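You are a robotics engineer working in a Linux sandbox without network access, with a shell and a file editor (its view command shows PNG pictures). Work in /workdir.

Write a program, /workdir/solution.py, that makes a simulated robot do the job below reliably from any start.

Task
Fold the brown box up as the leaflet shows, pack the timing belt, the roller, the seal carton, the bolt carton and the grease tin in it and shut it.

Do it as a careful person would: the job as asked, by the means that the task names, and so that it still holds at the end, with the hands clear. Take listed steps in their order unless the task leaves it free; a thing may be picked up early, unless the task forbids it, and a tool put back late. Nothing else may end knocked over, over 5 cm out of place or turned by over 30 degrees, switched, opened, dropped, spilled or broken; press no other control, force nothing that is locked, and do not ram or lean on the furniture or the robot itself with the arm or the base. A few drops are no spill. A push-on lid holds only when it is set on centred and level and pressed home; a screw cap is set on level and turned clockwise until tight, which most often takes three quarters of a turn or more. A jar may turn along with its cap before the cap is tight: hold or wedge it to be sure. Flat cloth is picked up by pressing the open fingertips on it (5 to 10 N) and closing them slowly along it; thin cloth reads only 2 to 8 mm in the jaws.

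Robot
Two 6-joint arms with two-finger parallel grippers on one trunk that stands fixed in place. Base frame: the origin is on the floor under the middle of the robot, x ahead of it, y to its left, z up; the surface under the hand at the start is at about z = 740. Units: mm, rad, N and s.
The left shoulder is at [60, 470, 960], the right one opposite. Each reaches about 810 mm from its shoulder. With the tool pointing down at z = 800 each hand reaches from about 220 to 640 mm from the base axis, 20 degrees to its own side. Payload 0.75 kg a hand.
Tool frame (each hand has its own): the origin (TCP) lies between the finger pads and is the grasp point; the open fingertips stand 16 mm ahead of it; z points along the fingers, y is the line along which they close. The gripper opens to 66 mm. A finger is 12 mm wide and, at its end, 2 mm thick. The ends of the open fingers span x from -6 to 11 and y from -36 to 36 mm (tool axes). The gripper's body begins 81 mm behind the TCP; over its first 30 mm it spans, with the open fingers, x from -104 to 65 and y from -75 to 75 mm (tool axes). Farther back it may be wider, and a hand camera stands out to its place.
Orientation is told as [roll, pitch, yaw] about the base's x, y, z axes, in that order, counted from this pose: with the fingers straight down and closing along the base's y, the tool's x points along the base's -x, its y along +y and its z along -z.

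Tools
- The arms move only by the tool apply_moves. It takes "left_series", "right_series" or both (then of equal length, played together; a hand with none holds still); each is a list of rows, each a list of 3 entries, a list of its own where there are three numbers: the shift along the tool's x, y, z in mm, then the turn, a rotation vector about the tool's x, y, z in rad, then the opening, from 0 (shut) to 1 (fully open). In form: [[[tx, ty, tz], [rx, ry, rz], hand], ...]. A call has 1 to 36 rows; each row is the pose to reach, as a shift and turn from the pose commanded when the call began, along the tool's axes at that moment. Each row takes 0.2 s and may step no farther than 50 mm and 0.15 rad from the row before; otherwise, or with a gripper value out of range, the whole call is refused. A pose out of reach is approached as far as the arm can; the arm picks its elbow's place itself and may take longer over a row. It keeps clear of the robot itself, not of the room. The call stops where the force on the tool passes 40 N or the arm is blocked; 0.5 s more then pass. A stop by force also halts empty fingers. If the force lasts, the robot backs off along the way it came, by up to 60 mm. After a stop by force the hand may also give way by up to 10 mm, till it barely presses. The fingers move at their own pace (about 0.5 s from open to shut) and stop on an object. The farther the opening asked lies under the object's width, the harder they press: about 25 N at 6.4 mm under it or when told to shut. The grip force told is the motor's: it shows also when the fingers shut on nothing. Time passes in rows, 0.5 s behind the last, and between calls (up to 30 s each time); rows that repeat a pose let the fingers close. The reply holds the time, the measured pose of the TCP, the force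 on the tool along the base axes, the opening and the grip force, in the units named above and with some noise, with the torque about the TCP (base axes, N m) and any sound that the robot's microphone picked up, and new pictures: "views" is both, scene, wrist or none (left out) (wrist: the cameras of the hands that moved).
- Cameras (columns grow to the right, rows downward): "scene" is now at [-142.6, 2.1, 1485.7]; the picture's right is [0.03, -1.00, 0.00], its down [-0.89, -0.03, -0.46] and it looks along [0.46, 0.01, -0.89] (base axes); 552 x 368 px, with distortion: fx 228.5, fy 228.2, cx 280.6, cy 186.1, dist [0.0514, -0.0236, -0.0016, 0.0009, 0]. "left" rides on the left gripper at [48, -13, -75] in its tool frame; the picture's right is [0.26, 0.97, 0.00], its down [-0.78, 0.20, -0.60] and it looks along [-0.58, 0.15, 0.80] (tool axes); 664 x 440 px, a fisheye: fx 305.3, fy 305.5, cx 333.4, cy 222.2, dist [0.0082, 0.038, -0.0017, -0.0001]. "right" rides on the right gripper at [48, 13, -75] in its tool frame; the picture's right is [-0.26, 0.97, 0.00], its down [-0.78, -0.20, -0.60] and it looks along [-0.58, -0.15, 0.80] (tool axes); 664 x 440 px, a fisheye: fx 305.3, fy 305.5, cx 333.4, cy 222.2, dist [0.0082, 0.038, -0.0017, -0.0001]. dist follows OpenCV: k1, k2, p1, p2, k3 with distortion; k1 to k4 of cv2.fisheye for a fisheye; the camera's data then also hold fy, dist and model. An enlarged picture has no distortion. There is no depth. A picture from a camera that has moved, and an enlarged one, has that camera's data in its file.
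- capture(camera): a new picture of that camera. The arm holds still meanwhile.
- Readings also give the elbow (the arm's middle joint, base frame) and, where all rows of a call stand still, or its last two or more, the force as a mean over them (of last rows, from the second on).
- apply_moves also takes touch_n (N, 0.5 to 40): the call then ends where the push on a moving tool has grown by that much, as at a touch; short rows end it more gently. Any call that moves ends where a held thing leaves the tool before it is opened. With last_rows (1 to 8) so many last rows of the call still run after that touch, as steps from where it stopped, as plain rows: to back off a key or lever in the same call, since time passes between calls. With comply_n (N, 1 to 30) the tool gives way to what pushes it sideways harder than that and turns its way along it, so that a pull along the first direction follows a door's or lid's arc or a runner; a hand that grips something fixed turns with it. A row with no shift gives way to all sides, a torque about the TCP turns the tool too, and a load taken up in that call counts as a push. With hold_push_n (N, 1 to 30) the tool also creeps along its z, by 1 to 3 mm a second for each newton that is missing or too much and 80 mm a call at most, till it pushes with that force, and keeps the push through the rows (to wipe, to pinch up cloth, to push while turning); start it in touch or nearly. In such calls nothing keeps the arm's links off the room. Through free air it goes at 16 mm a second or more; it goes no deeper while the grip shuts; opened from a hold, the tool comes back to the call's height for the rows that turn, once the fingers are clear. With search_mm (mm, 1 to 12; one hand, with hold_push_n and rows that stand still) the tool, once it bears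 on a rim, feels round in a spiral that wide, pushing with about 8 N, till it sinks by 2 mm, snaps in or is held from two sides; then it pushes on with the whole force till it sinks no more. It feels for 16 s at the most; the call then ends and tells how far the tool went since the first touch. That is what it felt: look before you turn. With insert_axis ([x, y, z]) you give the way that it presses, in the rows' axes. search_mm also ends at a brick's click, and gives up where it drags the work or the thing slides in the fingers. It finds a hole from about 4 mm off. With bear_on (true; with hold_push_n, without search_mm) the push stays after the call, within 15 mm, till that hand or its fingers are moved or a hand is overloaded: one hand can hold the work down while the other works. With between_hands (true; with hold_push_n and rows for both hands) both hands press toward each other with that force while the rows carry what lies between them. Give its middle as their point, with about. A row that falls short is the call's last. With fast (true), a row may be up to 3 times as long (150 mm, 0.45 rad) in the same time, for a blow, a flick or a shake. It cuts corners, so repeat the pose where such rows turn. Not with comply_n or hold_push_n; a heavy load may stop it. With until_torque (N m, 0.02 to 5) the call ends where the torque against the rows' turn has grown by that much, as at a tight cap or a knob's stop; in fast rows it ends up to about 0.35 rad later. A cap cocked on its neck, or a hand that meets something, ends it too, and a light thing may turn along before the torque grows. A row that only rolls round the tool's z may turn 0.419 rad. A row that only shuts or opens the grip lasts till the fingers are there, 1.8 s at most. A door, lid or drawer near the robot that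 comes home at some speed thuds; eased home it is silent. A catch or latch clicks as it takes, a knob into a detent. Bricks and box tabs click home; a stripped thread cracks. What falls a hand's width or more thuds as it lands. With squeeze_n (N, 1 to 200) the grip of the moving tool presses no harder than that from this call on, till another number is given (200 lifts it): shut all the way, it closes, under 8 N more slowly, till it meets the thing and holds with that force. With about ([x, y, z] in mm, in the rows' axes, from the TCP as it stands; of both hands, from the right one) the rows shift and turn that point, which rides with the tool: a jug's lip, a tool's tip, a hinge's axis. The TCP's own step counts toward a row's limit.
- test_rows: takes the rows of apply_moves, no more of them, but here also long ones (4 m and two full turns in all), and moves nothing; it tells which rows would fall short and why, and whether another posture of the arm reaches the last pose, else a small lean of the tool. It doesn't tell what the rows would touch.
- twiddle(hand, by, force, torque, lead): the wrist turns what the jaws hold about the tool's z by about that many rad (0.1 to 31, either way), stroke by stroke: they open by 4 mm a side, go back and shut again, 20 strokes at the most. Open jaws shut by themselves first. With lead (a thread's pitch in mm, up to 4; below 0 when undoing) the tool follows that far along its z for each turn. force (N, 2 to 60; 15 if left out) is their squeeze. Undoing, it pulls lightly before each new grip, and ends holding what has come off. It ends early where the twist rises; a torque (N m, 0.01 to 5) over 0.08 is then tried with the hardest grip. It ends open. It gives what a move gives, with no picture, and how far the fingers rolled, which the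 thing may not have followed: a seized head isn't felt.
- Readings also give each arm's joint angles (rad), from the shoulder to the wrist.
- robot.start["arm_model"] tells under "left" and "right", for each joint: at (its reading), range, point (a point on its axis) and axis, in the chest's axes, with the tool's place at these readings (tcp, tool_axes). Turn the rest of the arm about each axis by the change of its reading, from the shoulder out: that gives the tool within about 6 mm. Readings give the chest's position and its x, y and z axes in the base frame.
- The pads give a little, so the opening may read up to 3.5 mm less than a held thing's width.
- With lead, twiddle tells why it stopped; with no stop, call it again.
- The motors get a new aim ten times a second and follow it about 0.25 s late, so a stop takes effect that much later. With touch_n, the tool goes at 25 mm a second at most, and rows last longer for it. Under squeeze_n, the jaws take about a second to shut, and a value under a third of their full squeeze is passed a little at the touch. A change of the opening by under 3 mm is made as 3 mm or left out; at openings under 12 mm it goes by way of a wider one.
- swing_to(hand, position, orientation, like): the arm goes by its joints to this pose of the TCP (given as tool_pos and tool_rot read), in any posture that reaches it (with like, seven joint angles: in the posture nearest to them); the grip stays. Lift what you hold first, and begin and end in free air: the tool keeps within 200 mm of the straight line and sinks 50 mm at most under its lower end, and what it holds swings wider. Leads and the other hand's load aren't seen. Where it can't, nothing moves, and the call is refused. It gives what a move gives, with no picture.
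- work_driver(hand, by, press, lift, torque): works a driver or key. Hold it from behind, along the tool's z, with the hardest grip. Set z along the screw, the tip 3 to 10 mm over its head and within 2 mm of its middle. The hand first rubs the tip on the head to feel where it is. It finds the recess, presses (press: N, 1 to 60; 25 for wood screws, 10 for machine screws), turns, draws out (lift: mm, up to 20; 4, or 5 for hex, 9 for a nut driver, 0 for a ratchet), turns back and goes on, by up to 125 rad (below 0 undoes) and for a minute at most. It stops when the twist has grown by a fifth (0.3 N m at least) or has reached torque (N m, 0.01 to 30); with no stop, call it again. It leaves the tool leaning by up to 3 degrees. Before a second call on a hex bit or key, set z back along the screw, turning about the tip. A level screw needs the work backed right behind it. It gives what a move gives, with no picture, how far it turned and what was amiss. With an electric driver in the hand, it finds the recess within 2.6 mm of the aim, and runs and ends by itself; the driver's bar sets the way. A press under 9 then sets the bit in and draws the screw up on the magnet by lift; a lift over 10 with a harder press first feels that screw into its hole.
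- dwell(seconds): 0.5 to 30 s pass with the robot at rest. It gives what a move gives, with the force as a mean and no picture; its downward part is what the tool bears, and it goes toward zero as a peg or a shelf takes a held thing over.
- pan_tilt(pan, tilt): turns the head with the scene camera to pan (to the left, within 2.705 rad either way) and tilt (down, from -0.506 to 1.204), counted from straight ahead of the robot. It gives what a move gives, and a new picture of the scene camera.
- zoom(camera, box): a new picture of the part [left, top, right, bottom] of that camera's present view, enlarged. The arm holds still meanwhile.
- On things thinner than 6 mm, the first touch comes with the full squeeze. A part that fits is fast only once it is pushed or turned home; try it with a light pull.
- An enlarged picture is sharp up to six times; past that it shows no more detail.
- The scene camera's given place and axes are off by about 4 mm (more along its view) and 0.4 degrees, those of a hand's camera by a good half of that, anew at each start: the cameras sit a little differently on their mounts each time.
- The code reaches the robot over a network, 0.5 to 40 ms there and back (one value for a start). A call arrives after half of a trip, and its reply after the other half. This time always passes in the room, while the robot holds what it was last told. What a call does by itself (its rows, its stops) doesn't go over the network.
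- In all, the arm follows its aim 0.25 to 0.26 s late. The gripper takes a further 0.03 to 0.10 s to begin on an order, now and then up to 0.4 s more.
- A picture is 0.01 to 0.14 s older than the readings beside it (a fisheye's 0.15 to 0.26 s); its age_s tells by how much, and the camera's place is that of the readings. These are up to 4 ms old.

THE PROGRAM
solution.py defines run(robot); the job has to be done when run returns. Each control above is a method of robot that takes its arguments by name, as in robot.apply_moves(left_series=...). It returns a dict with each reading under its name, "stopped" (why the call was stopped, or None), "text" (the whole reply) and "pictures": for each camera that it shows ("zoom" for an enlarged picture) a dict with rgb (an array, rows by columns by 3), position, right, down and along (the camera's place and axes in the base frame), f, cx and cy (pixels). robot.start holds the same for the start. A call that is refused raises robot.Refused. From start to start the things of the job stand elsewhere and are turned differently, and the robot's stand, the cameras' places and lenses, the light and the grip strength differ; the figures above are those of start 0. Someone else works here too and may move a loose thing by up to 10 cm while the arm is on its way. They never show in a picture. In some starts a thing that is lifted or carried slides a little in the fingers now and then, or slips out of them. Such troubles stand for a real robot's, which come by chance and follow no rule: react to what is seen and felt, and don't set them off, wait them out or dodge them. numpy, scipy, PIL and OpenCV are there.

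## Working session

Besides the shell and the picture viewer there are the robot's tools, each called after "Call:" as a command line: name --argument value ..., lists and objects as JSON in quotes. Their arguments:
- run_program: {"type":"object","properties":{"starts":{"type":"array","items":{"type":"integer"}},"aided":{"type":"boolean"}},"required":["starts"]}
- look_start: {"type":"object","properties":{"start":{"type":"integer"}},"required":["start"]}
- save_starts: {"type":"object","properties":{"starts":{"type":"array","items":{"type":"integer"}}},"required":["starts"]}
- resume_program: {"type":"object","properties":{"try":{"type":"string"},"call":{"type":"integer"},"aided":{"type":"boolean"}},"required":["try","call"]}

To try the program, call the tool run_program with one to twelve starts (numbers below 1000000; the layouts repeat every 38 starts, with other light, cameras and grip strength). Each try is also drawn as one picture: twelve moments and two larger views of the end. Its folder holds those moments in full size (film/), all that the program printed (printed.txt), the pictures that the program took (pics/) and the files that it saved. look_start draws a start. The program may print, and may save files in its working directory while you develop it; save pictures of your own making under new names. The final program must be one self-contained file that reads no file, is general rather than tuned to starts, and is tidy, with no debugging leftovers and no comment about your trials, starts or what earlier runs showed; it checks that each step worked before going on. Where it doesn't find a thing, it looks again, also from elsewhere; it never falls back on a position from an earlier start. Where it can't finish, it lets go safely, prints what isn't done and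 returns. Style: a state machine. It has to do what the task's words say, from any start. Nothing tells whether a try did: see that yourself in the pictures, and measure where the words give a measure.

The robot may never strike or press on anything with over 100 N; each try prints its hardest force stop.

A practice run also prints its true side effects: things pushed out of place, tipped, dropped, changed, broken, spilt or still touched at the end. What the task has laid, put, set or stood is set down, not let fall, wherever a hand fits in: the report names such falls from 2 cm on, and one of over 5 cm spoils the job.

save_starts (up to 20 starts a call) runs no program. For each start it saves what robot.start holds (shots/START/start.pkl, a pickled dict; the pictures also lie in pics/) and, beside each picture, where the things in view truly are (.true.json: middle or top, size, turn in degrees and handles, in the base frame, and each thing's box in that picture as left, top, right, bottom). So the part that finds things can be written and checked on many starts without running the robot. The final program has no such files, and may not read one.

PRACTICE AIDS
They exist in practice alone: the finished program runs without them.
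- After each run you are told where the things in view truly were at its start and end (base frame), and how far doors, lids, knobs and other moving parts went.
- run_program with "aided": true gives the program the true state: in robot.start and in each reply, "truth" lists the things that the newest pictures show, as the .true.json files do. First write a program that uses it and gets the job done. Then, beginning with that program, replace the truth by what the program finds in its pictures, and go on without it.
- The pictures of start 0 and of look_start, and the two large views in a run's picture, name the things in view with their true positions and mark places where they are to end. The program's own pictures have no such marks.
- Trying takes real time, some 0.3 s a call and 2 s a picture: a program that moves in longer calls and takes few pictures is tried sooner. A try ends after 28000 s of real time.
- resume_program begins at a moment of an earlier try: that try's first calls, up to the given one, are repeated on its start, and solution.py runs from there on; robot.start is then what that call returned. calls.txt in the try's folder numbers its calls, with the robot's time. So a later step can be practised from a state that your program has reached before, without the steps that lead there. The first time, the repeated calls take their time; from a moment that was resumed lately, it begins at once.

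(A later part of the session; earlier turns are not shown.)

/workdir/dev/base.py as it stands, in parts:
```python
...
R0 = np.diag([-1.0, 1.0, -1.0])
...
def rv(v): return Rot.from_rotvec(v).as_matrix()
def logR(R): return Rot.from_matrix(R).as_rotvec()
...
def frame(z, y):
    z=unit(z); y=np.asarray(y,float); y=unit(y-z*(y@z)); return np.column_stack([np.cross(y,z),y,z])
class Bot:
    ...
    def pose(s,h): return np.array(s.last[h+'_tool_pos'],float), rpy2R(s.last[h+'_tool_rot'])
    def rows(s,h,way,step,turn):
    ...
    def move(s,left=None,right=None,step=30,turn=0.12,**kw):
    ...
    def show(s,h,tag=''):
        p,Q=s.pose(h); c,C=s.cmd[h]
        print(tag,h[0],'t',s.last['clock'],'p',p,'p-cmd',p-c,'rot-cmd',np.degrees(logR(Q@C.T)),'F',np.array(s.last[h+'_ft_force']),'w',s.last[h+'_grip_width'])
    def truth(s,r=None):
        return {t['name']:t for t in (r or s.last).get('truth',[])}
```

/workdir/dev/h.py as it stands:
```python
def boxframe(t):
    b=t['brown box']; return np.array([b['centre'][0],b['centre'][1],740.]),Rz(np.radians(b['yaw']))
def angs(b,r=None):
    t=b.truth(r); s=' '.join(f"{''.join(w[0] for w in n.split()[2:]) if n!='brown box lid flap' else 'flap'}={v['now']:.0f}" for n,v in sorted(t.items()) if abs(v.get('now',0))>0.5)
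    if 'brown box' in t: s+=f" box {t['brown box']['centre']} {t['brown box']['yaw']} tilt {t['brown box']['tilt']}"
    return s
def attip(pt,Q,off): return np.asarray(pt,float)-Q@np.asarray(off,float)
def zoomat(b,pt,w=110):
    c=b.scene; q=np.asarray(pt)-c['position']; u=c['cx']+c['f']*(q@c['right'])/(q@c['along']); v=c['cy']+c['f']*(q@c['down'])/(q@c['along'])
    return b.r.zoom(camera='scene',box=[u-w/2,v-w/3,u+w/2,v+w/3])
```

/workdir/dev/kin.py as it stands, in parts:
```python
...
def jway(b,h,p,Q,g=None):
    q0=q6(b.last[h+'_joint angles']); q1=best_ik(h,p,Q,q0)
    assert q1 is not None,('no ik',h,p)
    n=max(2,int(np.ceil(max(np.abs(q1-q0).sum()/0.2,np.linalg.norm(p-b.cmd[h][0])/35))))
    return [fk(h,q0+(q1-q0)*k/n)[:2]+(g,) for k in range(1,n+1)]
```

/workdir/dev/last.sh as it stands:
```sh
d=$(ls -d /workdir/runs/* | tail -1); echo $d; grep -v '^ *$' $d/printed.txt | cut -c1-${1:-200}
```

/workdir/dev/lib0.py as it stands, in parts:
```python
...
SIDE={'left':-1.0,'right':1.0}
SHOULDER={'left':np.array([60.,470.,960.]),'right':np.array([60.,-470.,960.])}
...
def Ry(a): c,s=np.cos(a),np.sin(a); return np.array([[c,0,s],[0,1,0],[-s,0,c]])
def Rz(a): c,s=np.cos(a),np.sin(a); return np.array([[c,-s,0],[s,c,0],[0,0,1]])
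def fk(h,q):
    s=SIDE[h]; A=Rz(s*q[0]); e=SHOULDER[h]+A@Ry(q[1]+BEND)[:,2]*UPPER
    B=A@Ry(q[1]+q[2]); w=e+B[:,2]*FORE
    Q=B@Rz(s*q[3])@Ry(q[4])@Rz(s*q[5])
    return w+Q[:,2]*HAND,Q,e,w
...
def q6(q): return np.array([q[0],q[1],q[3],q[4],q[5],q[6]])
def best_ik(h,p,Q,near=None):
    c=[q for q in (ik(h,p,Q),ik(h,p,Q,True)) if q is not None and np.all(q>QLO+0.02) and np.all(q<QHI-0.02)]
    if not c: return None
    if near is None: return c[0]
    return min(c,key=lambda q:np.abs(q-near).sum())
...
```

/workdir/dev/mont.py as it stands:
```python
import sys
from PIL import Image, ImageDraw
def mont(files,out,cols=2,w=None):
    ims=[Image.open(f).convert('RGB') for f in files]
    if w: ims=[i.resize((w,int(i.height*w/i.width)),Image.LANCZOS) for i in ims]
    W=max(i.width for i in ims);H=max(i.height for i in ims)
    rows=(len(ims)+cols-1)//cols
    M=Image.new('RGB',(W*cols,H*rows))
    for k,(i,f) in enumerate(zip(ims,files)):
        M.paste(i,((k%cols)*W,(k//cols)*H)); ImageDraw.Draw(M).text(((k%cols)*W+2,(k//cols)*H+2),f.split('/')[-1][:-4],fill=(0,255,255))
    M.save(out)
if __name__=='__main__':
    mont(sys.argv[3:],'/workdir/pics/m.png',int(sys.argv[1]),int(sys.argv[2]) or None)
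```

Call:
run_program --starts '[3]' --aided true

```text
start 3: the program ran to its end; ended at 47 s after 60 calls; force stops 0; side effects: kit box is still touched; kit box left side is still touched; picture: runs/013_start3/film.png
truly, at the start (base frame, mm): brown box middle [471.0, -46.0, 741.0], turned -5.0 degrees; timing belt middle [647.0, -276.0, 753.0], turned -160.0 degrees; brown box inside top [471.0, -44.0, 743.0], turned -5.0 degrees; roller middle [495.0, -353.0, 753.0], turned -121.0 degrees; seal carton middle [696.0, 361.0, 751.0], turned 65.0 degrees; bolt carton middle [570.0, 406.0, 752.0], turned -100.0 degrees; grease tin middle [358.0, 323.0, 752.0], turned 149.0 degrees; brown box left front ear middle [336.0, -152.0, 741.0], turned to -0.0 degrees (shut 90.0, open 0.0); brown box left side middle [346.0, -35.0, 741.0], turned to 0.0 degrees (shut 90.0, open 0.0); brown box left back ear middle [355.0, 80.0, 741.0], turned to 0.0 degrees (shut 90.0, open 0.0); brown box left lid wing middle [375.0, 193.0, 741.0], turned to 0.0 degrees (shut 90.0, open 0.0); brown box front wall middle [461.0, -161.0, 741.0], turned to -0.0 degrees (shut 90.0, open 0.0); brown box wall top middle [459.0, -188.0, 741.0], turned to -0.0 degrees (shut 90.0, open 0.0); brown box inner wall middle [456.0, -215.0, 741.0], turned to 0.0 degrees (shut 90.0, open 0.0); brown box back wall middle [480.0, 70.0, 741.0], turned to -0.0 degrees (shut 90.0, open 0.0); brown box lid middle [490.0, 180.0, 741.0], turned to 0.0 degrees (shut 90.0, open 0.0)
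truly, at the end (base frame, mm): brown box middle [480.0, -48.0, 741.0], turned -5.0 degrees; timing belt middle [647.0, -276.0, 753.0], turned -160.0 degrees; brown box inside top [480.0, -47.0, 743.0], turned -5.0 degrees; roller middle [495.0, -353.0, 753.0], turned -121.0 degrees; seal carton middle [696.0, 361.0, 751.0], turned 65.0 degrees; bolt carton middle [570.0, 406.0, 752.0], turned -100.0 degrees; grease tin middle [358.0, 323.0, 752.0], turned 149.0 degrees; brown box left side middle [355.0, -38.0, 744.0], turned to 5.9 degrees (shut 90.0, open 0.0); brown box left front ear middle [346.0, -155.0, 744.0], turned to 0.0 degrees (shut 90.0, open 0.0); brown box back wall middle [489.0, 67.0, 741.0], turned to 0.1 degrees (shut 90.0, open 0.0); brown box right side middle [605.0, -58.0, 742.0], turned to 0.1 degrees (shut 90.0, open 0.0); brown box front wall middle [471.0, -164.0, 742.0], turned to 0.1 degrees (shut 90.0, open 0.0); brown box right back ear middle [614.0, 57.0, 742.0], turned to 0.2 degrees (shut 90.0, open 0.0); brown box left back ear middle [364.0, 76.0, 744.0], turned to 0.1 degrees (shut 90.0, open 0.0); brown box wall top middle [468.0, -191.0, 742.0], turned to 0.0 degrees (shut 90.0, open 0.0); brown box inner wall middle [466.0, -218.0, 742.0], turned to 0.0 degrees (shut 90.0, open 0.0)
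truly, parts that move: brown box left front ear turns from 90 (shut) to 0 (open) degrees: -0 at the start, -0 to -0 on the way, 0 at the end; brown box left side turns from 90 (shut) to 0 (open) degrees: 0 at the start, 0 to 5.9 on the way, 5.9 at the end; brown box left back ear turns from 90 (shut) to 0 (open) degrees: 0 at the start, 0 to 0.1 on the way, 0.1 at the end; brown box left lid wing turns from 90 (shut) to 0 (open) degrees: 0 at the start, 0 to 0 on the way, 0 at the end; brown box front wall turns from 90 (shut) to 0 (open) degrees: -0 at the start, -0 to 0.1 on the way, 0.1 at the end; brown box wall top turns from 90 (shut) to 0 (open) degrees: -0 at the start, -0 to -0 on the way, 0 at the end; brown box inner wall turns from 90 (shut) to 0 (open) degrees: 0 at the start, 0 to 0 on the way, 0 at the end; brown box back wall turns from 90 (shut) to 0 (open) degrees: -0 at the start, -0 to 0.1 on the way, 0.1 at the end
 box [479.0, -48.0, 741.0] -5.0 tilt 0
13 tip [-138.9  -45.9    1.7] F [-7.6 -1.2 -2.7] ls=2 box [480.0, -48.0, 741.0] -5.0 tilt 0
15 tip [-138.8  -46.     2.1] F [-6.4 -0.5 -3.7] ls=2 box [480.0, -48.0, 741.0] -5.0 tilt 0
17 tip [-138.8  -46.2    2.5] F [-6.6 -0.2 -3.7] ls=3 box [480.0, -48.0, 741.0] -5.0 tilt 0
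19 tip [-138.5  -46.3    3.8] F [-6.3  2.2 -4.5] ls=5 box [480.0, -48.0, 741.0] -5.0 tilt 0
21 tip [-138.1  -46.4    5. ] F [-5.6  1.5 -4. ] ls=6 box [480.0, -48.0, 741.0] -5.0 tilt 0
```

```bash
cd /workdir; sh dev/last.sh | sed 's/tilt 0//' ; d=$(ls -d runs/* | tail -1); python3 dev/mont.py 3 450 $(ls $d/pics/*.png | grep -v 000_)
```

```text
/workdir/runs/013_start3
TILT 3
-6 tip [-157.6  -46.8    0.2] F [-0.9 -1.2  5.3]  box [475.0, -50.0, 741.0] -5.0 
152 tip [-154.2  -48.7    0.2] F [-2.  -2.8  0.5]  box [475.0, -50.0, 741.0] -5.0 
146 tip [-150.1  -48.6    0.3] F [-3.1 -3.2  1.5]  box [475.0, -50.0, 741.0] -5.0 
140 tip [-145.7  -47.6    0.1] F [-5.2 -3.3  2.9]  box [475.0, -50.0, 741.0] -5.0 
134 tip [-145.   -47.4    0.2] F [-8.7 -8.4  6.2]  box [475.0, -50.0, 741.0] -5.0 
128 tip [-144.3  -46.4    0.4] F [-11.2 -11.4   9.8]  box [475.0, -50.0, 741.0] -5.0 
122 tip [-141.2  -44.4    0.5] F [-12.3  -9.9   9.4]  box [478.0, -48.0, 741.0] -5.0 
-1 tip [-141.1  -44.3    0.7] F [-11.8  -9.    4.8]  box [478.0, -48.0, 741.0] -5.0 
1 tip [-140.9  -44.3    0.9] F [-9.4 -5.8  1.1]  box [479.0, -48.0, 741.0] -5.0 
3 tip [-140.8  -44.4    0.9] F [-8.6 -4.9 -0.3]  box [479.0, -48.0, 741.0] -5.0 
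5 tip [-140.9  -44.4    1.2] F [-8.1 -3.5 -0.1] ls=1 box [479.0, -48.0, 741.0] -5.0 
7 tip [-141.   -44.4    1.2] F [-6.6 -0.8 -1.1] ls=1 box [479.0, -48.0, 741.0] -5.0 
9 tip [-141.1  -44.5    1.3] F [-4.5  1.2 -1.6] ls=1 box [479.0, -48.0, 741.0] -5.0 
11 tip [-141.1  -44.4    2.3] F [-5.1 -0.1 -2. ] ls=2 box [479.0, -48.0, 741.0] -5.0 
13 tip [-141.2  -44.5    2.6] F [-3.8  3.5 -3.8] ls=3 box [479.0, -48.0, 741.0] -5.0 
15 tip [-141.2  -45.2    3.1] F [-3.4  3.3 -4.4] ls=3 box [479.0, -48.0, 741.0] -5.0 
17 tip [-141.   -46.8    4. ] F [-4.8  1.  -2.9] ls=3 box [479.0, -48.0, 741.0] -5.0 
19 tip [-123.7  -54.8    8.4] F [ 0.8  0.8 -2.4] ls=1 box [479.0, -48.0, 741.0] -5.0 
21 tip [-123.9  -54.2   10.5] F [ 0.6  1.4 -2.1] ls=1 box [479.0, -48.0, 741.0] -5.0 
TILT 15
-6 tip [-156.5  -47.5    0.9] F [-1.7 -2.1  7.1] ls=1 box [479.0, -48.0, 741.0] -5.0 
152 tip [-156.6  -47.4    0.6] F [-4.  -5.4  4.6] ls=1 box [479.0, -48.0, 741.0] -5.0 
146 tip [-155.4  -46.3    0.5] F [-5.4 -5.   5.4] ls=1 box [479.0, -48.0, 741.0] -5.0 
140 tip [-152.1  -45.     0.5] F [-7.9 -6.5  8.4] ls=1 box [479.0, -48.0, 741.0] -5.0 
134 tip [-140.2  -47.3    0.8] F [-4.5 -3.   2.3] ls=1 box [479.0, -48.0, 741.0] -5.0 
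128 tip [-139.9  -47.     0.6] F [-7.8 -8.3  6.3] ls=1 box [479.0, -48.0, 741.0] -5.0 
122 tip [-139.4  -46.6    0.4] F [-11.4 -11.5  11.6] ls=1 box [479.0, -48.0, 741.0] -5.0 
116 tip [-139.4  -46.2    0.4] F [-14.9 -14.1  14.5] ls=1 box [479.0, -48.0, 741.0] -5.0 
-1 tip [-139.3  -46.1    0.3] F [-14.1 -12.6  11.8] ls=1 box [479.0, -48.0, 741.0] -5.0 
1 tip [-139.2  -46.1    0.4] F [-13.3 -11.8   8.7] ls=1 box [479.0, -48.0, 741.0] -5.0 
3 tip [-139.2  -46.1    0.4] F [-12.4  -9.9   6.2] ls=1 box [479.0, -48.0, 741.0] -5.0 
5 tip [-139.1  -46.     0.4] F [-11.   -7.6   1. ] ls=1 box [479.0, -48.0, 741.0] -5.0 
7 tip [-138.9  -46.     0.5] F [-9.3 -5.7 -0.7] ls=1 box [479.0, -48.0, 741.0] -5.0 
9 tip [-138.9  -46.     0.5] F [-9.7 -2.9 -1.6] ls=1 box [479.0, -48.0, 741.0] -5.0 
11 tip [-138.8  -45.9    1.2] F [-7.5 -0.9 -2.4] ls=1 box [479.0, -48.0, 741.0] -5.0 
13 tip [-138.9  -45.9    1.7] F [-7.6 -1.2 -2.7] ls=2 box [480.0, -48.0, 741.0] -5.0 
15 tip [-138.8  -46.     2.1] F [-6.4 -0.5 -3.7] ls=2 box [480.0, -48.0, 741.0] -5.0 
17 tip [-138.8  -46.2    2.5] F [-6.6 -0.2 -3.7] ls=3 box [480.0, -48.0, 741.0] -5.0 
19 tip [-138.5  -46.3    3.8] F [-6.3  2.2 -4.5] ls=5 box [480.0, -48.0, 741.0] -5.0 
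21 tip [-138.1  -46.4    5. ] F [-5.6  1.5 -4. ] ls=6 box [480.0, -48.0, 741.0] -5.0 
```

View /workdir/pics/m.png

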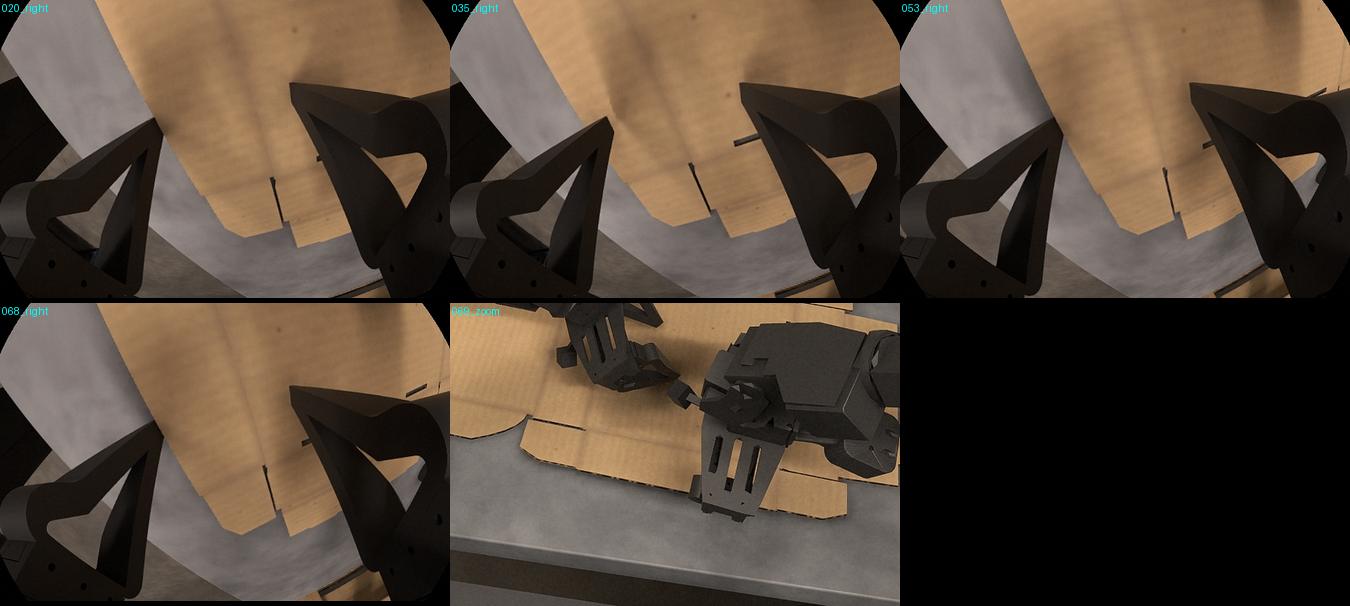

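```bash
cd /workdir; tail -3 runs/013_start3/calls.txt; cat > dev/e6.py <<'EOF'
def run(robot):
    b=Bot(robot); b.scene=pickle.load(open('/workdir/shots/3/start.pkl','rb'))['pictures']['scene']
    b.cmd=pickle.load(open('/workdir/runs/013_start3/log.pkl','rb'))[-1][0]
    o,B=boxframe(b.truth())
    W=lambda *p:o+B@np.array(p,float)
    F=(2.5,-34.5,16)
    def sh(tag):
        p,Q=b.pose('right'); print(tag,'tip',(p+Q@F-o)@B,'F',np.array(b.last['right_ft_force'])@B,angs(b))
    p,Q=b.cmd['right']
    for i in range(8):
        p=p+[0,0,3]; b.move(right=[(p,Q)]); sh(i)
    robot.capture(camera='right')
    def R(x,z,tilt):
        t=np.radians(tilt); QR=frame(B@np.array([np.sin(t),0,-np.cos(t)]),B@[1,0,0])
        return (attip(W(-x,-50,z),QR,F),QR,1)
    b.move(right=[R(165,20,15)]); sh('off')
    b.move(right=[R(165,10,40)]); b.move(right=[R(165,-3,40)]); sh('down')
    b.move(right=[R(135,0,40)],step=5); sh('under')
    robot.capture(camera='right')
    pickle.dump(b.log,open('log.pkl','wb'))
    print(' '*2000)
EOF
cat dev/base.py dev/kin.py dev/h.py dev/e6.py > solution.py
```

```text
58 46.9 s apply_moves
59 46.9 s capture
60 46.9 s zoom
```

Call:
resume_program --try "013_start3" --call 59 --aided true

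```text
start 3: the program ran to its end; ended at 56 s after 14 calls; force stops 0; side effects: kit box is still touched; picture: runs/014_start3/film.png
truly, at the start (base frame, mm): brown box middle [471.0, -46.0, 741.0], turned -5.0 degrees; timing belt middle [647.0, -276.0, 753.0], turned -160.0 degrees; brown box inside top [471.0, -44.0, 743.0], turned -5.0 degrees; roller middle [495.0, -353.0, 753.0], turned -121.0 degrees; seal carton middle [696.0, 361.0, 751.0], turned 65.0 degrees; bolt carton middle [570.0, 406.0, 752.0], turned -100.0 degrees; grease tin middle [358.0, 323.0, 752.0], turned 149.0 degrees; brown box left front ear middle [336.0, -152.0, 741.0], turned to -0.0 degrees (shut 90.0, open 0.0); brown box left side middle [346.0, -35.0, 741.0], turned to 0.0 degrees (shut 90.0, open 0.0); brown box left back ear middle [355.0, 80.0, 741.0], turned to 0.0 degrees (shut 90.0, open 0.0); brown box left lid wing middle [375.0, 193.0, 741.0], turned to 0.0 degrees (shut 90.0, open 0.0); brown box front wall middle [461.0, -161.0, 741.0], turned to -0.0 degrees (shut 90.0, open 0.0); brown box wall top middle [459.0, -188.0, 741.0], turned to -0.0 degrees (shut 90.0, open 0.0); brown box inner wall middle [456.0, -215.0, 741.0], turned to 0.0 degrees (shut 90.0, open 0.0); brown box back wall middle [480.0, 70.0, 741.0], turned to -0.0 degrees (shut 90.0, open 0.0); brown box lid middle [490.0, 180.0, 741.0], turned to 0.0 degrees (shut 90.0, open 0.0)
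truly, at the end (base frame, mm): brown box middle [480.0, -48.0, 741.0], turned -4.0 degrees; timing belt middle [647.0, -276.0, 753.0], turned -160.0 degrees; brown box inside top [480.0, -47.0, 743.0], turned -4.0 degrees; roller middle [495.0, -353.0, 753.0], turned -121.0 degrees; seal carton middle [696.0, 361.0, 751.0], turned 65.0 degrees; bolt carton middle [570.0, 406.0, 752.0], turned -100.0 degrees; grease tin middle [358.0, 323.0, 752.0], turned 149.0 degrees; brown box left side middle [355.0, -39.0, 742.0], turned to 0.3 degrees (shut 90.0, open 0.0); brown box left front ear middle [346.0, -156.0, 742.0], turned to 0.0 degrees (shut 90.0, open 0.0); brown box back wall middle [489.0, 67.0, 741.0], turned to 0.1 degrees (shut 90.0, open 0.0); brown box right side middle [605.0, -58.0, 742.0], turned to 0.1 degrees (shut 90.0, open 0.0); brown box right back ear middle [614.0, 57.0, 742.0], turned to 0.2 degrees (shut 90.0, open 0.0); brown box left back ear middle [364.0, 76.0, 742.0], turned to 0.1 degrees (shut 90.0, open 0.0); brown box front wall middle [471.0, -164.0, 742.0], turned to 0.1 degrees (shut 90.0, open 0.0); brown box wall top middle [469.0, -191.0, 742.0], turned to 0.0 degrees (shut 90.0, open 0.0); brown box inner wall middle [467.0, -218.0, 742.0], turned to 0.0 degrees (shut 90.0, open 0.0)
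truly, parts that move: brown box left front ear turns from 90 (shut) to 0 (open) degrees: -0 at the start, -0 to -0 on the way, 0 at the end; brown box left side turns from 90 (shut) to 0 (open) degrees: 0 at the start, 0 to 8.1 on the way, 0.3 at the end; brown box left back ear turns from 90 (shut) to 0 (open) degrees: 0 at the start, 0 to 0.1 on the way, 0.1 at the end; brown box left lid wing turns from 90 (shut) to 0 (open) degrees: 0 at the start, 0 to 0 on the way, 0 at the end; brown box front wall turns from 90 (shut) to 0 (open) degrees: -0 at the start, -0 to 0.1 on the way, 0.1 at the end; brown box wall top turns from 90 (shut) to 0 (open) degrees: -0 at the start, -0 to -0 on the way, 0 at the end; brown box inner wall turns from 90 (shut) to 0 (open) degrees: 0 at the start, 0 to 0 on the way, 0 at the end; brown box back wall turns from 90 (shut) to 0 (open) degrees: -0 at the start, -0 to 0.1 on the way, 0.1 at the end
14 rad)
   NOTE right hand out of reach, approached as far as the arm can: row 1 (row 1: joint 6 at its end (1 is at the shoulder); short by 4.0 mm and 0.087 rad)
down tip [-163.1  -53.5   12.1] F [ 1.1  2.  -1. ]  box [480.0, -48.0, 741.0] -4.0 tilt 0
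   NOTE right hand out of reach, approached as far as the arm can: row 1 (row 1: joint 6 at its end (1 is at the shoulder); short by 3.0 mm and 0.087 rad)
under tip [-161.6  -52.9   12.6] F [ 2.3  4.3 -2. ]  box [480.0, -48.0, 741.0] -4.0 tilt 0
```

```bash
cd /workdir; sh dev/last.sh | sed 's/tilt 0//' ; d=$(ls -d runs/* | tail -1); ls $d/pics
```

```text
/workdir/runs/014_start3
0 tip [-147.1  -45.7    7.4] F [-5.9  1.4 -4.7] ls=8 box [480.0, -48.0, 741.0] -5.0 
1 tip [-126.8  -54.3   14.9] F [ 0.5 -0.3 -3.4]  box [480.0, -48.0, 741.0] -4.0 
2 tip [-126.5  -54.1   18.2] F [-0.  -1.  -3.7]  box [480.0, -48.0, 741.0] -4.0 
3 tip [-126.2  -53.5   22.1] F [-0.2  0.4 -2.5]  box [480.0, -48.0, 741.0] -4.0 
4 tip [-126.3  -53.4   25.4] F [ 0.3  0.1 -3. ]  box [480.0, -48.0, 741.0] -4.0 
5 tip [-126.5  -53.8   27.3] F [ 0.9 -0.6 -3.6]  box [480.0, -48.0, 741.0] -4.0 
6 tip [-126.5  -54.    30.2] F [ 0.7 -0.4 -1.5]  box [480.0, -48.0, 741.0] -4.0 
7 tip [-126.5  -53.9   32.6] F [-0.2  0.3 -3.3]  box [480.0, -48.0, 741.0] -4.0 
off tip [-165.3  -51.1   13.9] F [ 2.3  4.  -2.6]  box [480.0, -48.0, 741.0] -4.0 
   NOTE right hand out of reach, approached as far as the arm can: row 2 (row 2: joint 6 at its end (1 is at the shoulder); short by 5.0 mm and 0.14 rad)
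   NOTE right hand out of reach, approached as far as the arm can: row 1 (row 1: joint 6 at its end (1 is at the shoulder); short by 4.0 mm and 0.087 rad)
down tip [-163.1  -53.5   12.1] F [ 1.1  2.  -1. ]  box [480.0, -48.0, 741.0] -4.0 
   NOTE right hand out of reach, approached as far as the arm can: row 1 (row 1: joint 6 at its end (1 is at the shoulder); short by 3.0 mm and 0.087 rad)
under tip [-161.6  -52.9   12.6] F [ 2.3  4.3 -2. ]  box [480.0, -48.0, 741.0] -4.0 
069_right.json
069_right.png
079_right.json
079_right.png
084_right.json
084_right.png
```

```bash
cd /workdir/dev; cat >> kin.py <<'EOF'
def jac(h,q):
    s=SIDE[h]; p,Q,e,w=fk(h,q); A=Rz(s*q[0]); B=A@Ry(q[1]+q[2])
    ax=[s*A[:,2],A[:,1],A[:,1],s*B[:,2],(B@Rz(s*q[3]))[:,1],s*Q[:,2]]; at=[SHOULDER[h],SHOULDER[h],e,w,w,w]
    return np.array([np.r_[np.cross(a,p-o)/1000,a] for a,o in zip(ax,at)]).T
EOF
cat base.py kin.py > lib0.py; cat > a6.py <<'EOF'
from lib0 import *
import glob
np.set_printoptions(precision=2,suppress=True)
from PIL import Image, ImageDraw
im=Image.new('RGB',(1500,600),'white'); D=ImageDraw.Draw(im)
for row,h in enumerate(SIDE):
    for col,f in zip(('red','blue'),('../runs/012_start3/log.pkl','../runs/013_start3/log.pkl')):
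        log=pickle.load(open(f,'rb'))
        E=[];T=[]
        for c,r in log:
            qm=q6(r[h+'_joint angles']); qc=best_ik(h,*c[h],qm)
            E.append(qc-qm); T.append(jac(h,qm).T@np.r_[r[h+'_ft_force'],r[h+'_ft_torque']])
        E,T=map(np.array,(E,T))
        print(h,'c mrad/Nm',np.array([-np.polyfit(T[:,i],E[:,i],1)[0] for i in range(6)])*1e3,'maxT',np.abs(T).max(0))
        for i in range(6):
            x0,y0=125+250*i,150+300*row; D.line([x0-120,y0,x0+120,y0],fill='gray'); D.line([x0,y0-140,x0,y0+140],fill='gray')
            sc=[10,10,10,40,40,100][i]
            for t,e in zip(T[:,i],E[:,i]):
                x,y=x0-t*sc,y0-e*2000; D.ellipse([x-2,y-2,x+2,y+2],outline=col)
im.save('../pics/m.png')
EOF
python3 a6.py
```

```text
left c mrad/Nm [  0.     3.62   3.38  12.24   2.56 120.75] maxT [ 0.63 13.26  7.19  1.12  1.45  0.22]
left c mrad/Nm [ 0.22  3.03  3.7  11.34  0.16 72.48] maxT [ 0.62 13.75  7.69  1.51  0.97  0.31]
right c mrad/Nm [ 14.55  11.     5.06  54.68   9.06 106.82] maxT [3.32 1.94 1.78 0.22 0.98 0.08]
right c mrad/Nm [15.2   8.2   4.42  7.22  3.81 71.4 ] maxT [3.43 2.8  4.62 1.16 3.54 0.44]
```

View /workdir/pics/m.png

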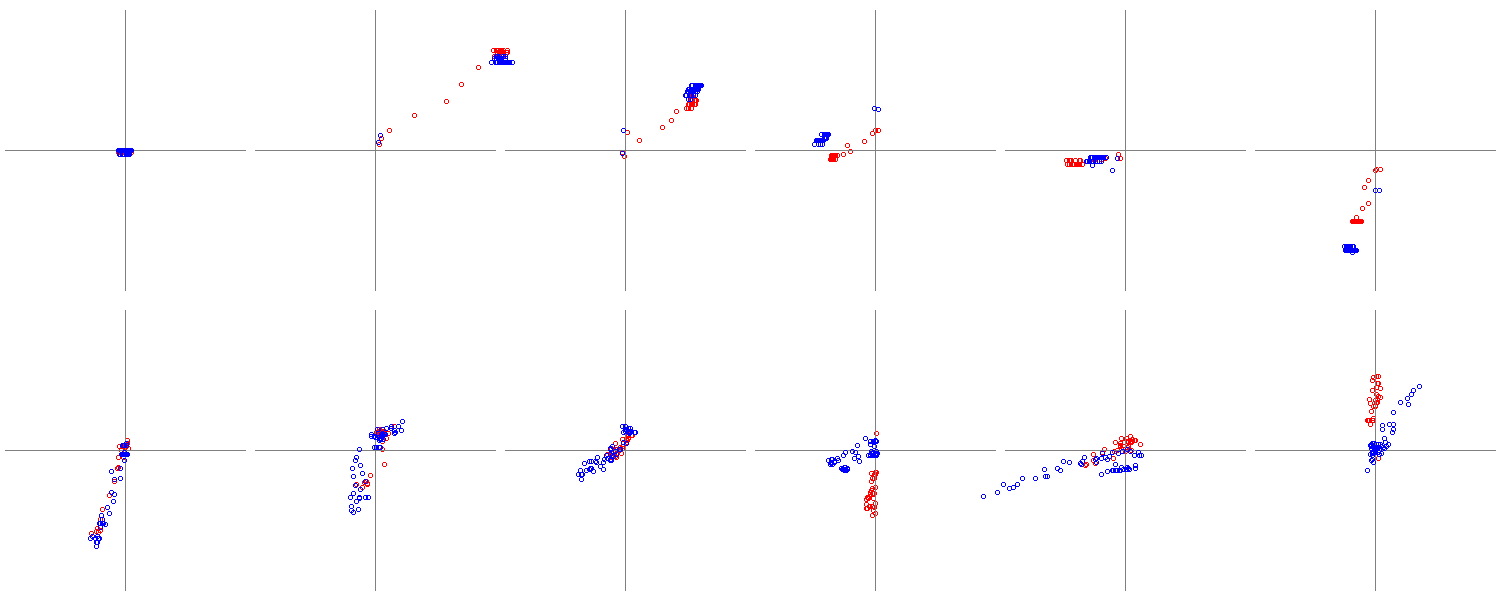

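```bash
cd /workdir; cat >> dev/h.py <<'EOF'
COMPL=np.array([15,3.3,3.8,11,4.5,80])*1e-3
LAGP=np.array([2,6,6,2,1,3])*1e-3; LAGM=np.array([-2,-19,-6,-2,-6,-2])*1e-3
def track(b,h,way,off,step=8,turn=0.06):
    """way: list of (tip point, Q, grip, push force). Returns compensated rows."""
    off=np.asarray(off,float); q=q6(b.last[h+'_joint angles']); p,Q=b.pose(h); t=p+Q@off
    if not hasattr(b,'lag'): b.lag={}; b.push={}
    lag=b.lag.get(h,(LAGP+LAGM)/2); f=b.push.get(h,np.zeros(3)); out=[]
    q=best_ik(h,p,Q,q)
    for t1,Q1,g,f1 in way:
        f1=np.asarray(f1,float); d=logR(Q.T@Q1); n=max(1,int(np.ceil(max(np.linalg.norm(t1-t)/step,np.linalg.norm(d)/turn,np.linalg.norm(f1-f)/4))))
        for k in range(1,n+1):
            Qk=Q@rv(d*k/n); tk=t+(t1-t)*k/n; fk_=f+(f1-f)*k/n
            qn=best_ik(h,tk-Qk@off,Qk,q); assert qn is not None,(h,tk)
            lag=np.clip(lag+(qn-q)*4,LAGM,LAGP); q=qn
            tau=jac(h,q).T@np.r_[fk_,np.cross(Qk@off/1000,fk_)]
            out.append(fk(h,q+lag+COMPL*tau)[:2]+(g,))
        t,Q,f=t1,Q1,f1
    b.lag[h]=lag; b.push[h]=f
    return out
EOF
cat > dev/e7.py <<'EOF'
def run(robot):
    b=Bot(robot); o,B=boxframe(b.truth()); b.scene=robot.start['pictures']['scene']
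    W=lambda *p:o+B@np.array(p,float); Z=np.zeros(3)
    t=np.radians(45); zl=np.array([0.3*np.sin(t),-0.954*np.sin(t),-np.cos(t)]); QL=frame(zl,[0.954,0.3,0])
    if QL[2,0]>0: QL=frame(zl,[-0.954,-0.3,0])
    C=(2.5,0,16); F=(2.5,-33,16)
    def sh(tag):
        p,Q=b.pose('right'); print(tag,'tip',(p+Q@F-o)@B,'F',np.array(b.last['right_ft_force'])@B,angs(b))
    def QR(tilt):
        t=np.radians(tilt); return frame(B@np.array([np.sin(t),0,-np.cos(t)]),B@[1,0,0])
    def mv(*w,**k): b.move(right=track(b,'right',w,F,**k),step=50,turn=0.15)
    Q=QR(10)
    b.move(left=jway(b,'left',attip(W(0,40,120),QL,C),QL,1),right=jway(b,'right',attip(W(-160,-50,120),Q,F),Q,1),step=50,turn=0.15)
    b.move(left=track(b,'left',[(W(0,40,15),QL,1,Z)],C,step=20),step=50)
    b.move(left=track(b,'left',[(W(0,40,6),QL,1,Z),(W(0,40,6),QL,1,[0,0,-22])],C),step=50); b.show('left'); print(angs(b))
    o,B=boxframe(b.truth())
    mv((W(-158,-50,12),Q,1,Z),step=20); sh('above')
    mv((W(-158,-50,0),Q,1,[0,0,-4])); sh('down')
    p,Qm=b.pose('right'); z0=((p+Qm@F-o)@B)[2]
    mv((W(-149,-50,z0),Q,1,B@[3,0,-1]),step=3); sh('edge')
    p,Qm=b.pose('right'); x0=((p+Qm@F-o)@B)[0]
    mv((W(x0+2,-50,z0),Q,1,B@[12,0,0])); sh('push')
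    p,Qm=b.pose('right'); x0=((p+Qm@F-o)@B)[0]
    def arc(a,N=12,T=3,r=48):
        a=np.radians(a); return (W(x0+48-r*np.cos(a),-50,z0+r*np.sin(a)),Q,1,B@(N*np.array([np.cos(a),0,-np.sin(a)])+T*np.array([np.sin(a),0,np.cos(a)])))
    for a0 in (0,20,40):
        mv(arc(a0+10),arc(a0+20),step=10); sh(a0+20)
    robot.capture(camera='right')
    mv(arc(60,0,0,60)); sh('off')
    mv(arc(20,0,0,70)); sh('off')
    b.last=robot.dwell(seconds=3); sh('3s')
    pickle.dump(b.log,open('log.pkl','wb'))
    print(' '*2000)
EOF
cat dev/base.py dev/kin.py dev/h.py dev/e7.py > solution.py
```

```text
(no output)
```

Call:
run_program --starts '[3]' --aided true

```text
start 3: the program ran to its end; ended at 26 s after 14 calls; force stops 0; side effects: kit box is still touched; picture: runs/015_start3/film.png
truly, at the start (base frame, mm): brown box middle [471.0, -46.0, 741.0], turned -5.0 degrees; timing belt middle [647.0, -276.0, 753.0], turned -160.0 degrees; brown box inside top [471.0, -44.0, 743.0], turned -5.0 degrees; roller middle [495.0, -353.0, 753.0], turned -121.0 degrees; seal carton middle [696.0, 361.0, 751.0], turned 65.0 degrees; bolt carton middle [570.0, 406.0, 752.0], turned -100.0 degrees; grease tin middle [358.0, 323.0, 752.0], turned 149.0 degrees; brown box left front ear middle [336.0, -152.0, 741.0], turned to -0.0 degrees (shut 90.0, open 0.0); brown box left side middle [346.0, -35.0, 741.0], turned to 0.0 degrees (shut 90.0, open 0.0); brown box left back ear middle [355.0, 80.0, 741.0], turned to 0.0 degrees (shut 90.0, open 0.0); brown box left lid wing middle [375.0, 193.0, 741.0], turned to 0.0 degrees (shut 90.0, open 0.0); brown box front wall middle [461.0, -161.0, 741.0], turned to -0.0 degrees (shut 90.0, open 0.0); brown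 box wall top middle [459.0, -188.0, 741.0], turned to -0.0 degrees (shut 90.0, open 0.0); brown box inner wall middle [456.0, -215.0, 741.0], turned to 0.0 degrees (shut 90.0, open 0.0); brown box back wall middle [480.0, 70.0, 741.0], turned to -0.0 degrees (shut 90.0, open 0.0); brown box lid middle [490.0, 180.0, 741.0], turned to 0.0 degrees (shut 90.0, open 0.0)
truly, at the end (base frame, mm): brown box middle [479.0, -44.0, 741.0], turned -2.0 degrees; timing belt middle [647.0, -276.0, 753.0], turned -160.0 degrees; brown box inside top [479.0, -43.0, 743.0], turned -2.0 degrees; roller middle [495.0, -353.0, 753.0], turned -121.0 degrees; seal carton middle [696.0, 361.0, 751.0], turned 65.0 degrees; bolt carton middle [570.0, 406.0, 752.0], turned -100.0 degrees; grease tin middle [358.0, 323.0, 752.0], turned 149.0 degrees; brown box left side middle [354.0, -39.0, 742.0], turned to 0.2 degrees (shut 90.0, open 0.0); brown box back wall middle [484.0, 71.0, 741.0], turned to 0.1 degrees (shut 90.0, open 0.0); brown box left front ear middle [349.0, -156.0, 742.0], turned to 0.0 degrees (shut 90.0, open 0.0); brown box right side middle [605.0, -49.0, 742.0], turned to 0.1 degrees (shut 90.0, open 0.0); brown box left back ear middle [359.0, 76.0, 742.0], turned to 0.1 degrees (shut 90.0, open 0.0); brown box right back ear middle [609.0, 66.0, 742.0], turned to 0.1 degrees (shut 90.0, open 0.0); brown box front wall middle [474.0, -160.0, 742.0], turned to 0.2 degrees (shut 90.0, open 0.0); brown box wall top middle [473.0, -187.0, 742.0], turned to 0.0 degrees (shut 90.0, open 0.0); brown box lid middle [489.0, 182.0, 742.0], turned to -0.1 degrees (shut 90.0, open 0.0)
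truly, parts that move: brown box left front ear turns from 90 (shut) to 0 (open) degrees: -0 at the start, -0 to -0 on the way, 0 at the end; brown box left side turns from 90 (shut) to 0 (open) degrees: 0 at the start, 0 to 1.9 on the way, 0.2 at the end; brown box left back ear turns from 90 (shut) to 0 (open) degrees: 0 at the start, 0 to 0.1 on the way, 0.1 at the end; brown box left lid wing turns from 90 (shut) to 0 (open) degrees: 0 at the start, 0 to 0 on the way, 0 at the end; brown box front wall turns from 90 (shut) to 0 (open) degrees: -0 at the start, -0 to 0.3 on the way, 0.2 at the end; brown box wall top turns from 90 (shut) to 0 (open) degrees: -0 at the start, -0 to -0 on the way, 0 at the end; brown box inner wall turns from 90 (shut) to 0 (open) degrees: 0 at the start, 0 to 0 on the way, 0 at the end; brown box back wall turns from 90 (shut) to 0 (open) degrees: -0 at the start, -0 to 0.1 on the way, 0.1 at the end
9.2  20.3] F [ 0.9 -0.8 -2.1]  box [479.0, -44.0, 741.0] -2.0 tilt 0
40 tip [-98.6 -67.1  29.3] F [-0.2  0.5 -3.1]  box [479.0, -44.0, 741.0] -2.0 tilt 0
60 tip [-93.4 -65.6  39.3] F [-1.2 -2.  -1.8]  box [479.0, -44.0, 741.0] -2.0 tilt 0
off tip [-121.9  -49.6   52.2] F [ 1.7  4.7 -1.9]  box [479.0, -44.0, 741.0] -2.0 tilt 0
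off tip [-156.1  -48.    28. ] F [0.5 0.9 1.2]  box [479.0, -44.0, 741.0] -2.0 tilt 0
3s tip [-156.6  -48.4   27.3] F [0.3 0.4 1.4]  box [479.0, -44.0, 741.0] -2.0 tilt 0
```

```bash
cd /workdir; sh dev/last.sh | sed 's/tilt 0//' 
```

```text
/workdir/runs/015_start3
 l t 9.4 p [473.5   1.8 761.8] p-cmd [ 16.5 -14.6  42.6] rot-cmd [-3.7 -2.6  0.8] F [-2.6  4.  25.6] w 66.0
 box [471.0, -47.0, 741.0] -5.0 
above tip [-157.   -48.8   13.7] F [0.5 0.5 1.5]  box [471.0, -47.0, 741.0] -5.0 
down tip [-157.7  -49.7    0.6] F [-2.8 -2.7  6.6]  box [471.0, -47.0, 741.0] -5.0 
edge tip [-146.4  -51.2    0.8] F [-4.2 -3.6  1.7]  box [472.0, -47.0, 741.0] -5.0 
push tip [-140.   -52.6    2.5] F [-12.7  -5.    1.8] ls=2 box [477.0, -45.0, 741.0] -3.0 
20 tip [-98.3 -69.2  20.3] F [ 0.9 -0.8 -2.1]  box [479.0, -44.0, 741.0] -2.0 
40 tip [-98.6 -67.1  29.3] F [-0.2  0.5 -3.1]  box [479.0, -44.0, 741.0] -2.0 
60 tip [-93.4 -65.6  39.3] F [-1.2 -2.  -1.8]  box [479.0, -44.0, 741.0] -2.0 
off tip [-121.9  -49.6   52.2] F [ 1.7  4.7 -1.9]  box [479.0, -44.0, 741.0] -2.0 
off tip [-156.1  -48.    28. ] F [0.5 0.9 1.2]  box [479.0, -44.0, 741.0] -2.0 
3s tip [-156.6  -48.4   27.3] F [0.3 0.4 1.4]  box [479.0, -44.0, 741.0] -2.0 
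```

```bash
cd /workdir; cat > dev/e8.py <<'EOF'
def run(robot):
    b=Bot(robot); o,B=boxframe(b.truth()); b.scene=robot.start['pictures']['scene']
    W=lambda *p:o+B@np.array(p,float); Z=np.zeros(3)
    F=(2.5,33,16)
    def sh(tag):
        p,Q=b.pose('right'); w=b.last['right_grip_width']
        print(tag,'in',(p+Q@[2.5,w/2,16]-o)@B,'out',(p+Q@[2.5,-w/2,16]-o)@B,'F',np.array(b.last['right_ft_force'])@B,'T',np.array(b.last['right_ft_torque'])@B*10,'w',w,b.last['right_grasp_force'],angs(b))
    def QR(tilt):
        t=np.radians(tilt); return frame(B@np.array([np.sin(t),0,-np.cos(t)]),B@[1,0,0])
    def mv(*w,kw={},**k): b.move(right=track(b,'right',w,F,**k),step=50,turn=0.15,**kw)
    Q=QR(2); Y=-30
    b.move(left=jway(b,'left',np.array([330,300,1000]),R0,1),right=jway(b,'right',attip(W(-87,Y,120),Q,F),Q,1),step=50,turn=0.15)
    mv((W(-87,Y,14),Q,1,Z),step=20); sh('above')
    mv((W(-87,Y,3.5),Q,1,[0,0,-4])); sh('down')
    mv((W(-87,Y,3.5),Q,1,[0,0,-20])); sh('press')
    robot.capture(camera='right')
    for w in (62,58):
        F=(2.5,w/2,16)
        mv((W(-87,Y,3.5),Q,w/66,[0,0,-20])); sh(w)
    robot.capture(camera='right')
    for t in (-2,-6,-12,-20,-30,-40):
        mv((W(-87,Y,3.5),QR(t),w/66,[0,0,-20]),turn=0.1); sh(t)
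    robot.capture(camera='right')
    mv((W(-87,Y,3.5),QR(t),1,[0,0,-20])); sh('open')
    mv((W(-87,Y,3.5),QR(10),1,[0,0,-20])); sh('back')
    robot.capture(camera='right')
    pickle.dump(b.log,open('log.pkl','wb'))
    print(' '*2000)
EOF
cat dev/base.py dev/kin.py dev/h.py dev/e8.py > solution.py
```

```text
(no output)
```

Call:
run_program --starts '[3]' --aided true

```text
start 3: the program ran to its end; ended at 20 s after 18 calls; force stops 0; side effects: none; picture: runs/016_start3/film.png
truly, at the start (base frame, mm): brown box middle [471.0, -46.0, 741.0], turned -5.0 degrees; timing belt middle [647.0, -276.0, 753.0], turned -160.0 degrees; brown box inside top [471.0, -44.0, 743.0], turned -5.0 degrees; roller middle [495.0, -353.0, 753.0], turned -121.0 degrees; seal carton middle [696.0, 361.0, 751.0], turned 65.0 degrees; bolt carton middle [570.0, 406.0, 752.0], turned -100.0 degrees; grease tin middle [358.0, 323.0, 752.0], turned 149.0 degrees; brown box left front ear middle [336.0, -152.0, 741.0], turned to -0.0 degrees (shut 90.0, open 0.0); brown box left side middle [346.0, -35.0, 741.0], turned to 0.0 degrees (shut 90.0, open 0.0); brown box left back ear middle [355.0, 80.0, 741.0], turned to 0.0 degrees (shut 90.0, open 0.0); brown box left lid wing middle [375.0, 193.0, 741.0], turned to 0.0 degrees (shut 90.0, open 0.0); brown box front wall middle [461.0, -161.0, 741.0], turned to -0.0 degrees (shut 90.0, open 0.0); brown box wall top middle [459.0, -188.0, 741.0], turned to -0.0 degrees (shut 90.0, open 0.0); brown box inner wall middle [456.0, -215.0, 741.0], turned to 0.0 degrees (shut 90.0, open 0.0); brown box back wall middle [480.0, 70.0, 741.0], turned to -0.0 degrees (shut 90.0, open 0.0); brown box lid middle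 [490.0, 180.0, 741.0], turned to 0.0 degrees (shut 90.0, open 0.0)
truly, at the end (base frame, mm): brown box middle [471.0, -45.0, 741.0], turned -5.0 degrees; timing belt middle [647.0, -276.0, 753.0], turned -160.0 degrees; brown box inside top [471.0, -44.0, 743.0], turned -5.0 degrees; roller middle [495.0, -353.0, 753.0], turned -121.0 degrees; seal carton middle [696.0, 361.0, 751.0], turned 65.0 degrees; bolt carton middle [570.0, 406.0, 752.0], turned -100.0 degrees; grease tin middle [358.0, 323.0, 752.0], turned 149.0 degrees; brown box left side middle [345.0, -35.0, 742.0], turned to 0.2 degrees (shut 90.0, open 0.0); brown box left front ear middle [336.0, -152.0, 742.0], turned to 0.0 degrees (shut 90.0, open 0.0); brown box left back ear middle [355.0, 80.0, 742.0], turned to 0.0 degrees (shut 90.0, open 0.0); brown box front wall middle [461.0, -161.0, 742.0], turned to 0.0 degrees (shut 90.0, open 0.0); brown box wall top middle [459.0, -188.0, 742.0], turned to -0.0 degrees (shut 90.0, open 0.0); brown box inner wall middle [456.0, -215.0, 742.0], turned to -0.0 degrees (shut 90.0, open 0.0); brown box back wall middle [480.0, 70.0, 742.0], turned to 0.0 degrees (shut 90.0, open 0.0); brown box right side middle [596.0, -56.0, 741.0], turned to -0.0 degrees (shut 90.0, open 0.0); brown box left lid wing middle [375.0, 193.0, 742.0], turned to 0.0 degrees (shut 90.0, open 0.0)
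truly, parts that move: brown box left front ear turns from 90 (shut) to 0 (open) degrees: -0 at the start, -0 to -0 on the way, 0 at the end; brown box left side turns from 90 (shut) to 0 (open) degrees: 0 at the start, 0 to 5.1 on the way, 0.2 at the end; brown box left back ear turns from 90 (shut) to 0 (open) degrees: 0 at the start, 0 to 0 on the way, 0 at the end; brown box left lid wing turns from 90 (shut) to 0 (open) degrees: 0 at the start, 0 to 0 on the way, 0 at the end; brown box front wall turns from 90 (shut) to 0 (open) degrees: -0 at the start, -0 to -0 on the way, 0 at the end; brown box wall top turns from 90 (shut) to 0 (open) degrees: -0 at the start, -0 to -0 on the way, -0 at the end; brown box inner wall turns from 90 (shut) to 0 (open) degrees: 0 at the start, 0 to 0 on the way, -0 at the end; brown box back wall turns from 90 (shut) to 0 (open) degrees: -0 at the start, -0 to 0.1 on the way, 0 at the end
] T [ 0.3 -4.3 -1.2] w 55.6 0.0  box [471.0, -45.0, 741.0] -5.0 tilt 0
-40 in [-87.  -32.1   4.4] out [-129.   -31.2   39.9] F [-4.8 -6.7 23. ] T [ 0.6 -3.  -0.9] w 55.0 0.0  box [471.0, -45.0, 741.0] -5.0 tilt 0
open in [-87.1 -31.6   4.5] out [-134.6  -30.7   45.3] F [ 0.4 -1.  19.2] T [-1.4 -0.9 -0.7] w 62.6 0.0  box [471.0, -45.0, 741.0] -5.0 tilt 0
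back in [-86.9 -29.   11.7] out [-151.7  -29.6    0.5] F [-2.7 -3.9 27.4] T [-2.  10.6  1.4] w 65.8 0.0  box [471.0, -45.0, 741.0] -5.0 tilt 0
```

```bash
cd /workdir; sh dev/last.sh | sed 's/tilt 0//' ; d=$(ls -d runs/* | tail -1); python3 dev/mont.py 2 500 $(ls $d/pics/*.png | grep -v 000_)
```

```text
/workdir/runs/016_start3
above in [-85.5 -28.6  15.8] out [-151.4  -28.7   13. ] F [0.7 0.7 1. ] T [-0.6  0.4 -0.4] w 66.0 0.1  box [471.0, -46.0, 741.0] -5.0 
down in [-86.8 -30.6   3.5] out [-152.6  -30.3    1.1] F [-0.6  0.   9.3] T [-1.5 -2.7 -0.7] w 65.8 0.1  box [471.0, -46.0, 741.0] -5.0 
press in [-86.6 -30.7   3.5] out [-152.5  -30.3    1. ] F [-1.3 -1.9 22.2] T [ 0.1 -8.9 -0.4] w 66.0 0.1  box [471.0, -46.0, 741.0] -5.0 
62 in [-87.  -31.    3.4] out [-148.9  -30.9    1.2] F [-2.3 -4.8 21.1] T [ 0.2 -7.1 -0.4] w 61.9 0.1  box [471.0, -46.0, 741.0] -5.0 
58 in [-87.  -31.    3.3] out [-148.2  -30.9    1.1] F [-4.6 -6.4 25.9] T [-2.7 -5.8 -1.2] w 61.2 7.0  box [471.0, -46.0, 741.0] -5.0 
-2 in [-87.  -31.    3.2] out [-148.   -30.9    5.4] F [-3.5 -6.3 22.4] T [-0.6 -8.5 -1. ] w 61.1 6.6 ls=5 box [471.0, -46.0, 741.0] -5.0 
-6 in [-87.2 -31.7   3.4] out [-144.4  -31.5    9.2] F [-3.2 -4.9 20.8] T [-0.1 -6.8 -0.3] w 57.5 0.1  box [471.0, -46.0, 741.0] -5.0 
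-12 in [-87.6 -31.5   3.3] out [-143.4  -31.3   15. ] F [-3.8 -6.1 21.8] T [-0.2 -6.2 -0.5] w 57.0 0.0  box [471.0, -46.0, 741.0] -5.0 
-20 in [-87.8 -32.    3.7] out [-140.8  -31.4   23. ] F [-4.1 -5.8 21.5] T [ 0.4 -5.6 -1. ] w 56.4 0.1  box [471.0, -46.0, 741.0] -5.0 
-30 in [-87.3 -32.1   4.1] out [-135.4  -31.4   32. ] F [-4.2 -6.2 22.4] T [ 0.3 -4.3 -1.2] w 55.6 0.0  box [471.0, -45.0, 741.0] -5.0 
-40 in [-87.  -32.1   4.4] out [-129.   -31.2   39.9] F [-4.8 -6.7 23. ] T [ 0.6 -3.  -0.9] w 55.0 0.0  box [471.0, -45.0, 741.0] -5.0 
open in [-87.1 -31.6   4.5] out [-134.6  -30.7   45.3] F [ 0.4 -1.  19.2] T [-1.4 -0.9 -0.7] w 62.6 0.0  box [471.0, -45.0, 741.0] -5.0 
back in [-86.9 -29.   11.7] out [-151.7  -29.6    0.5] F [-2.7 -3.9 27.4] T [-2.  10.6  1.4] w 65.8 0.0  box [471.0, -45.0, 741.0] -5.0 
```

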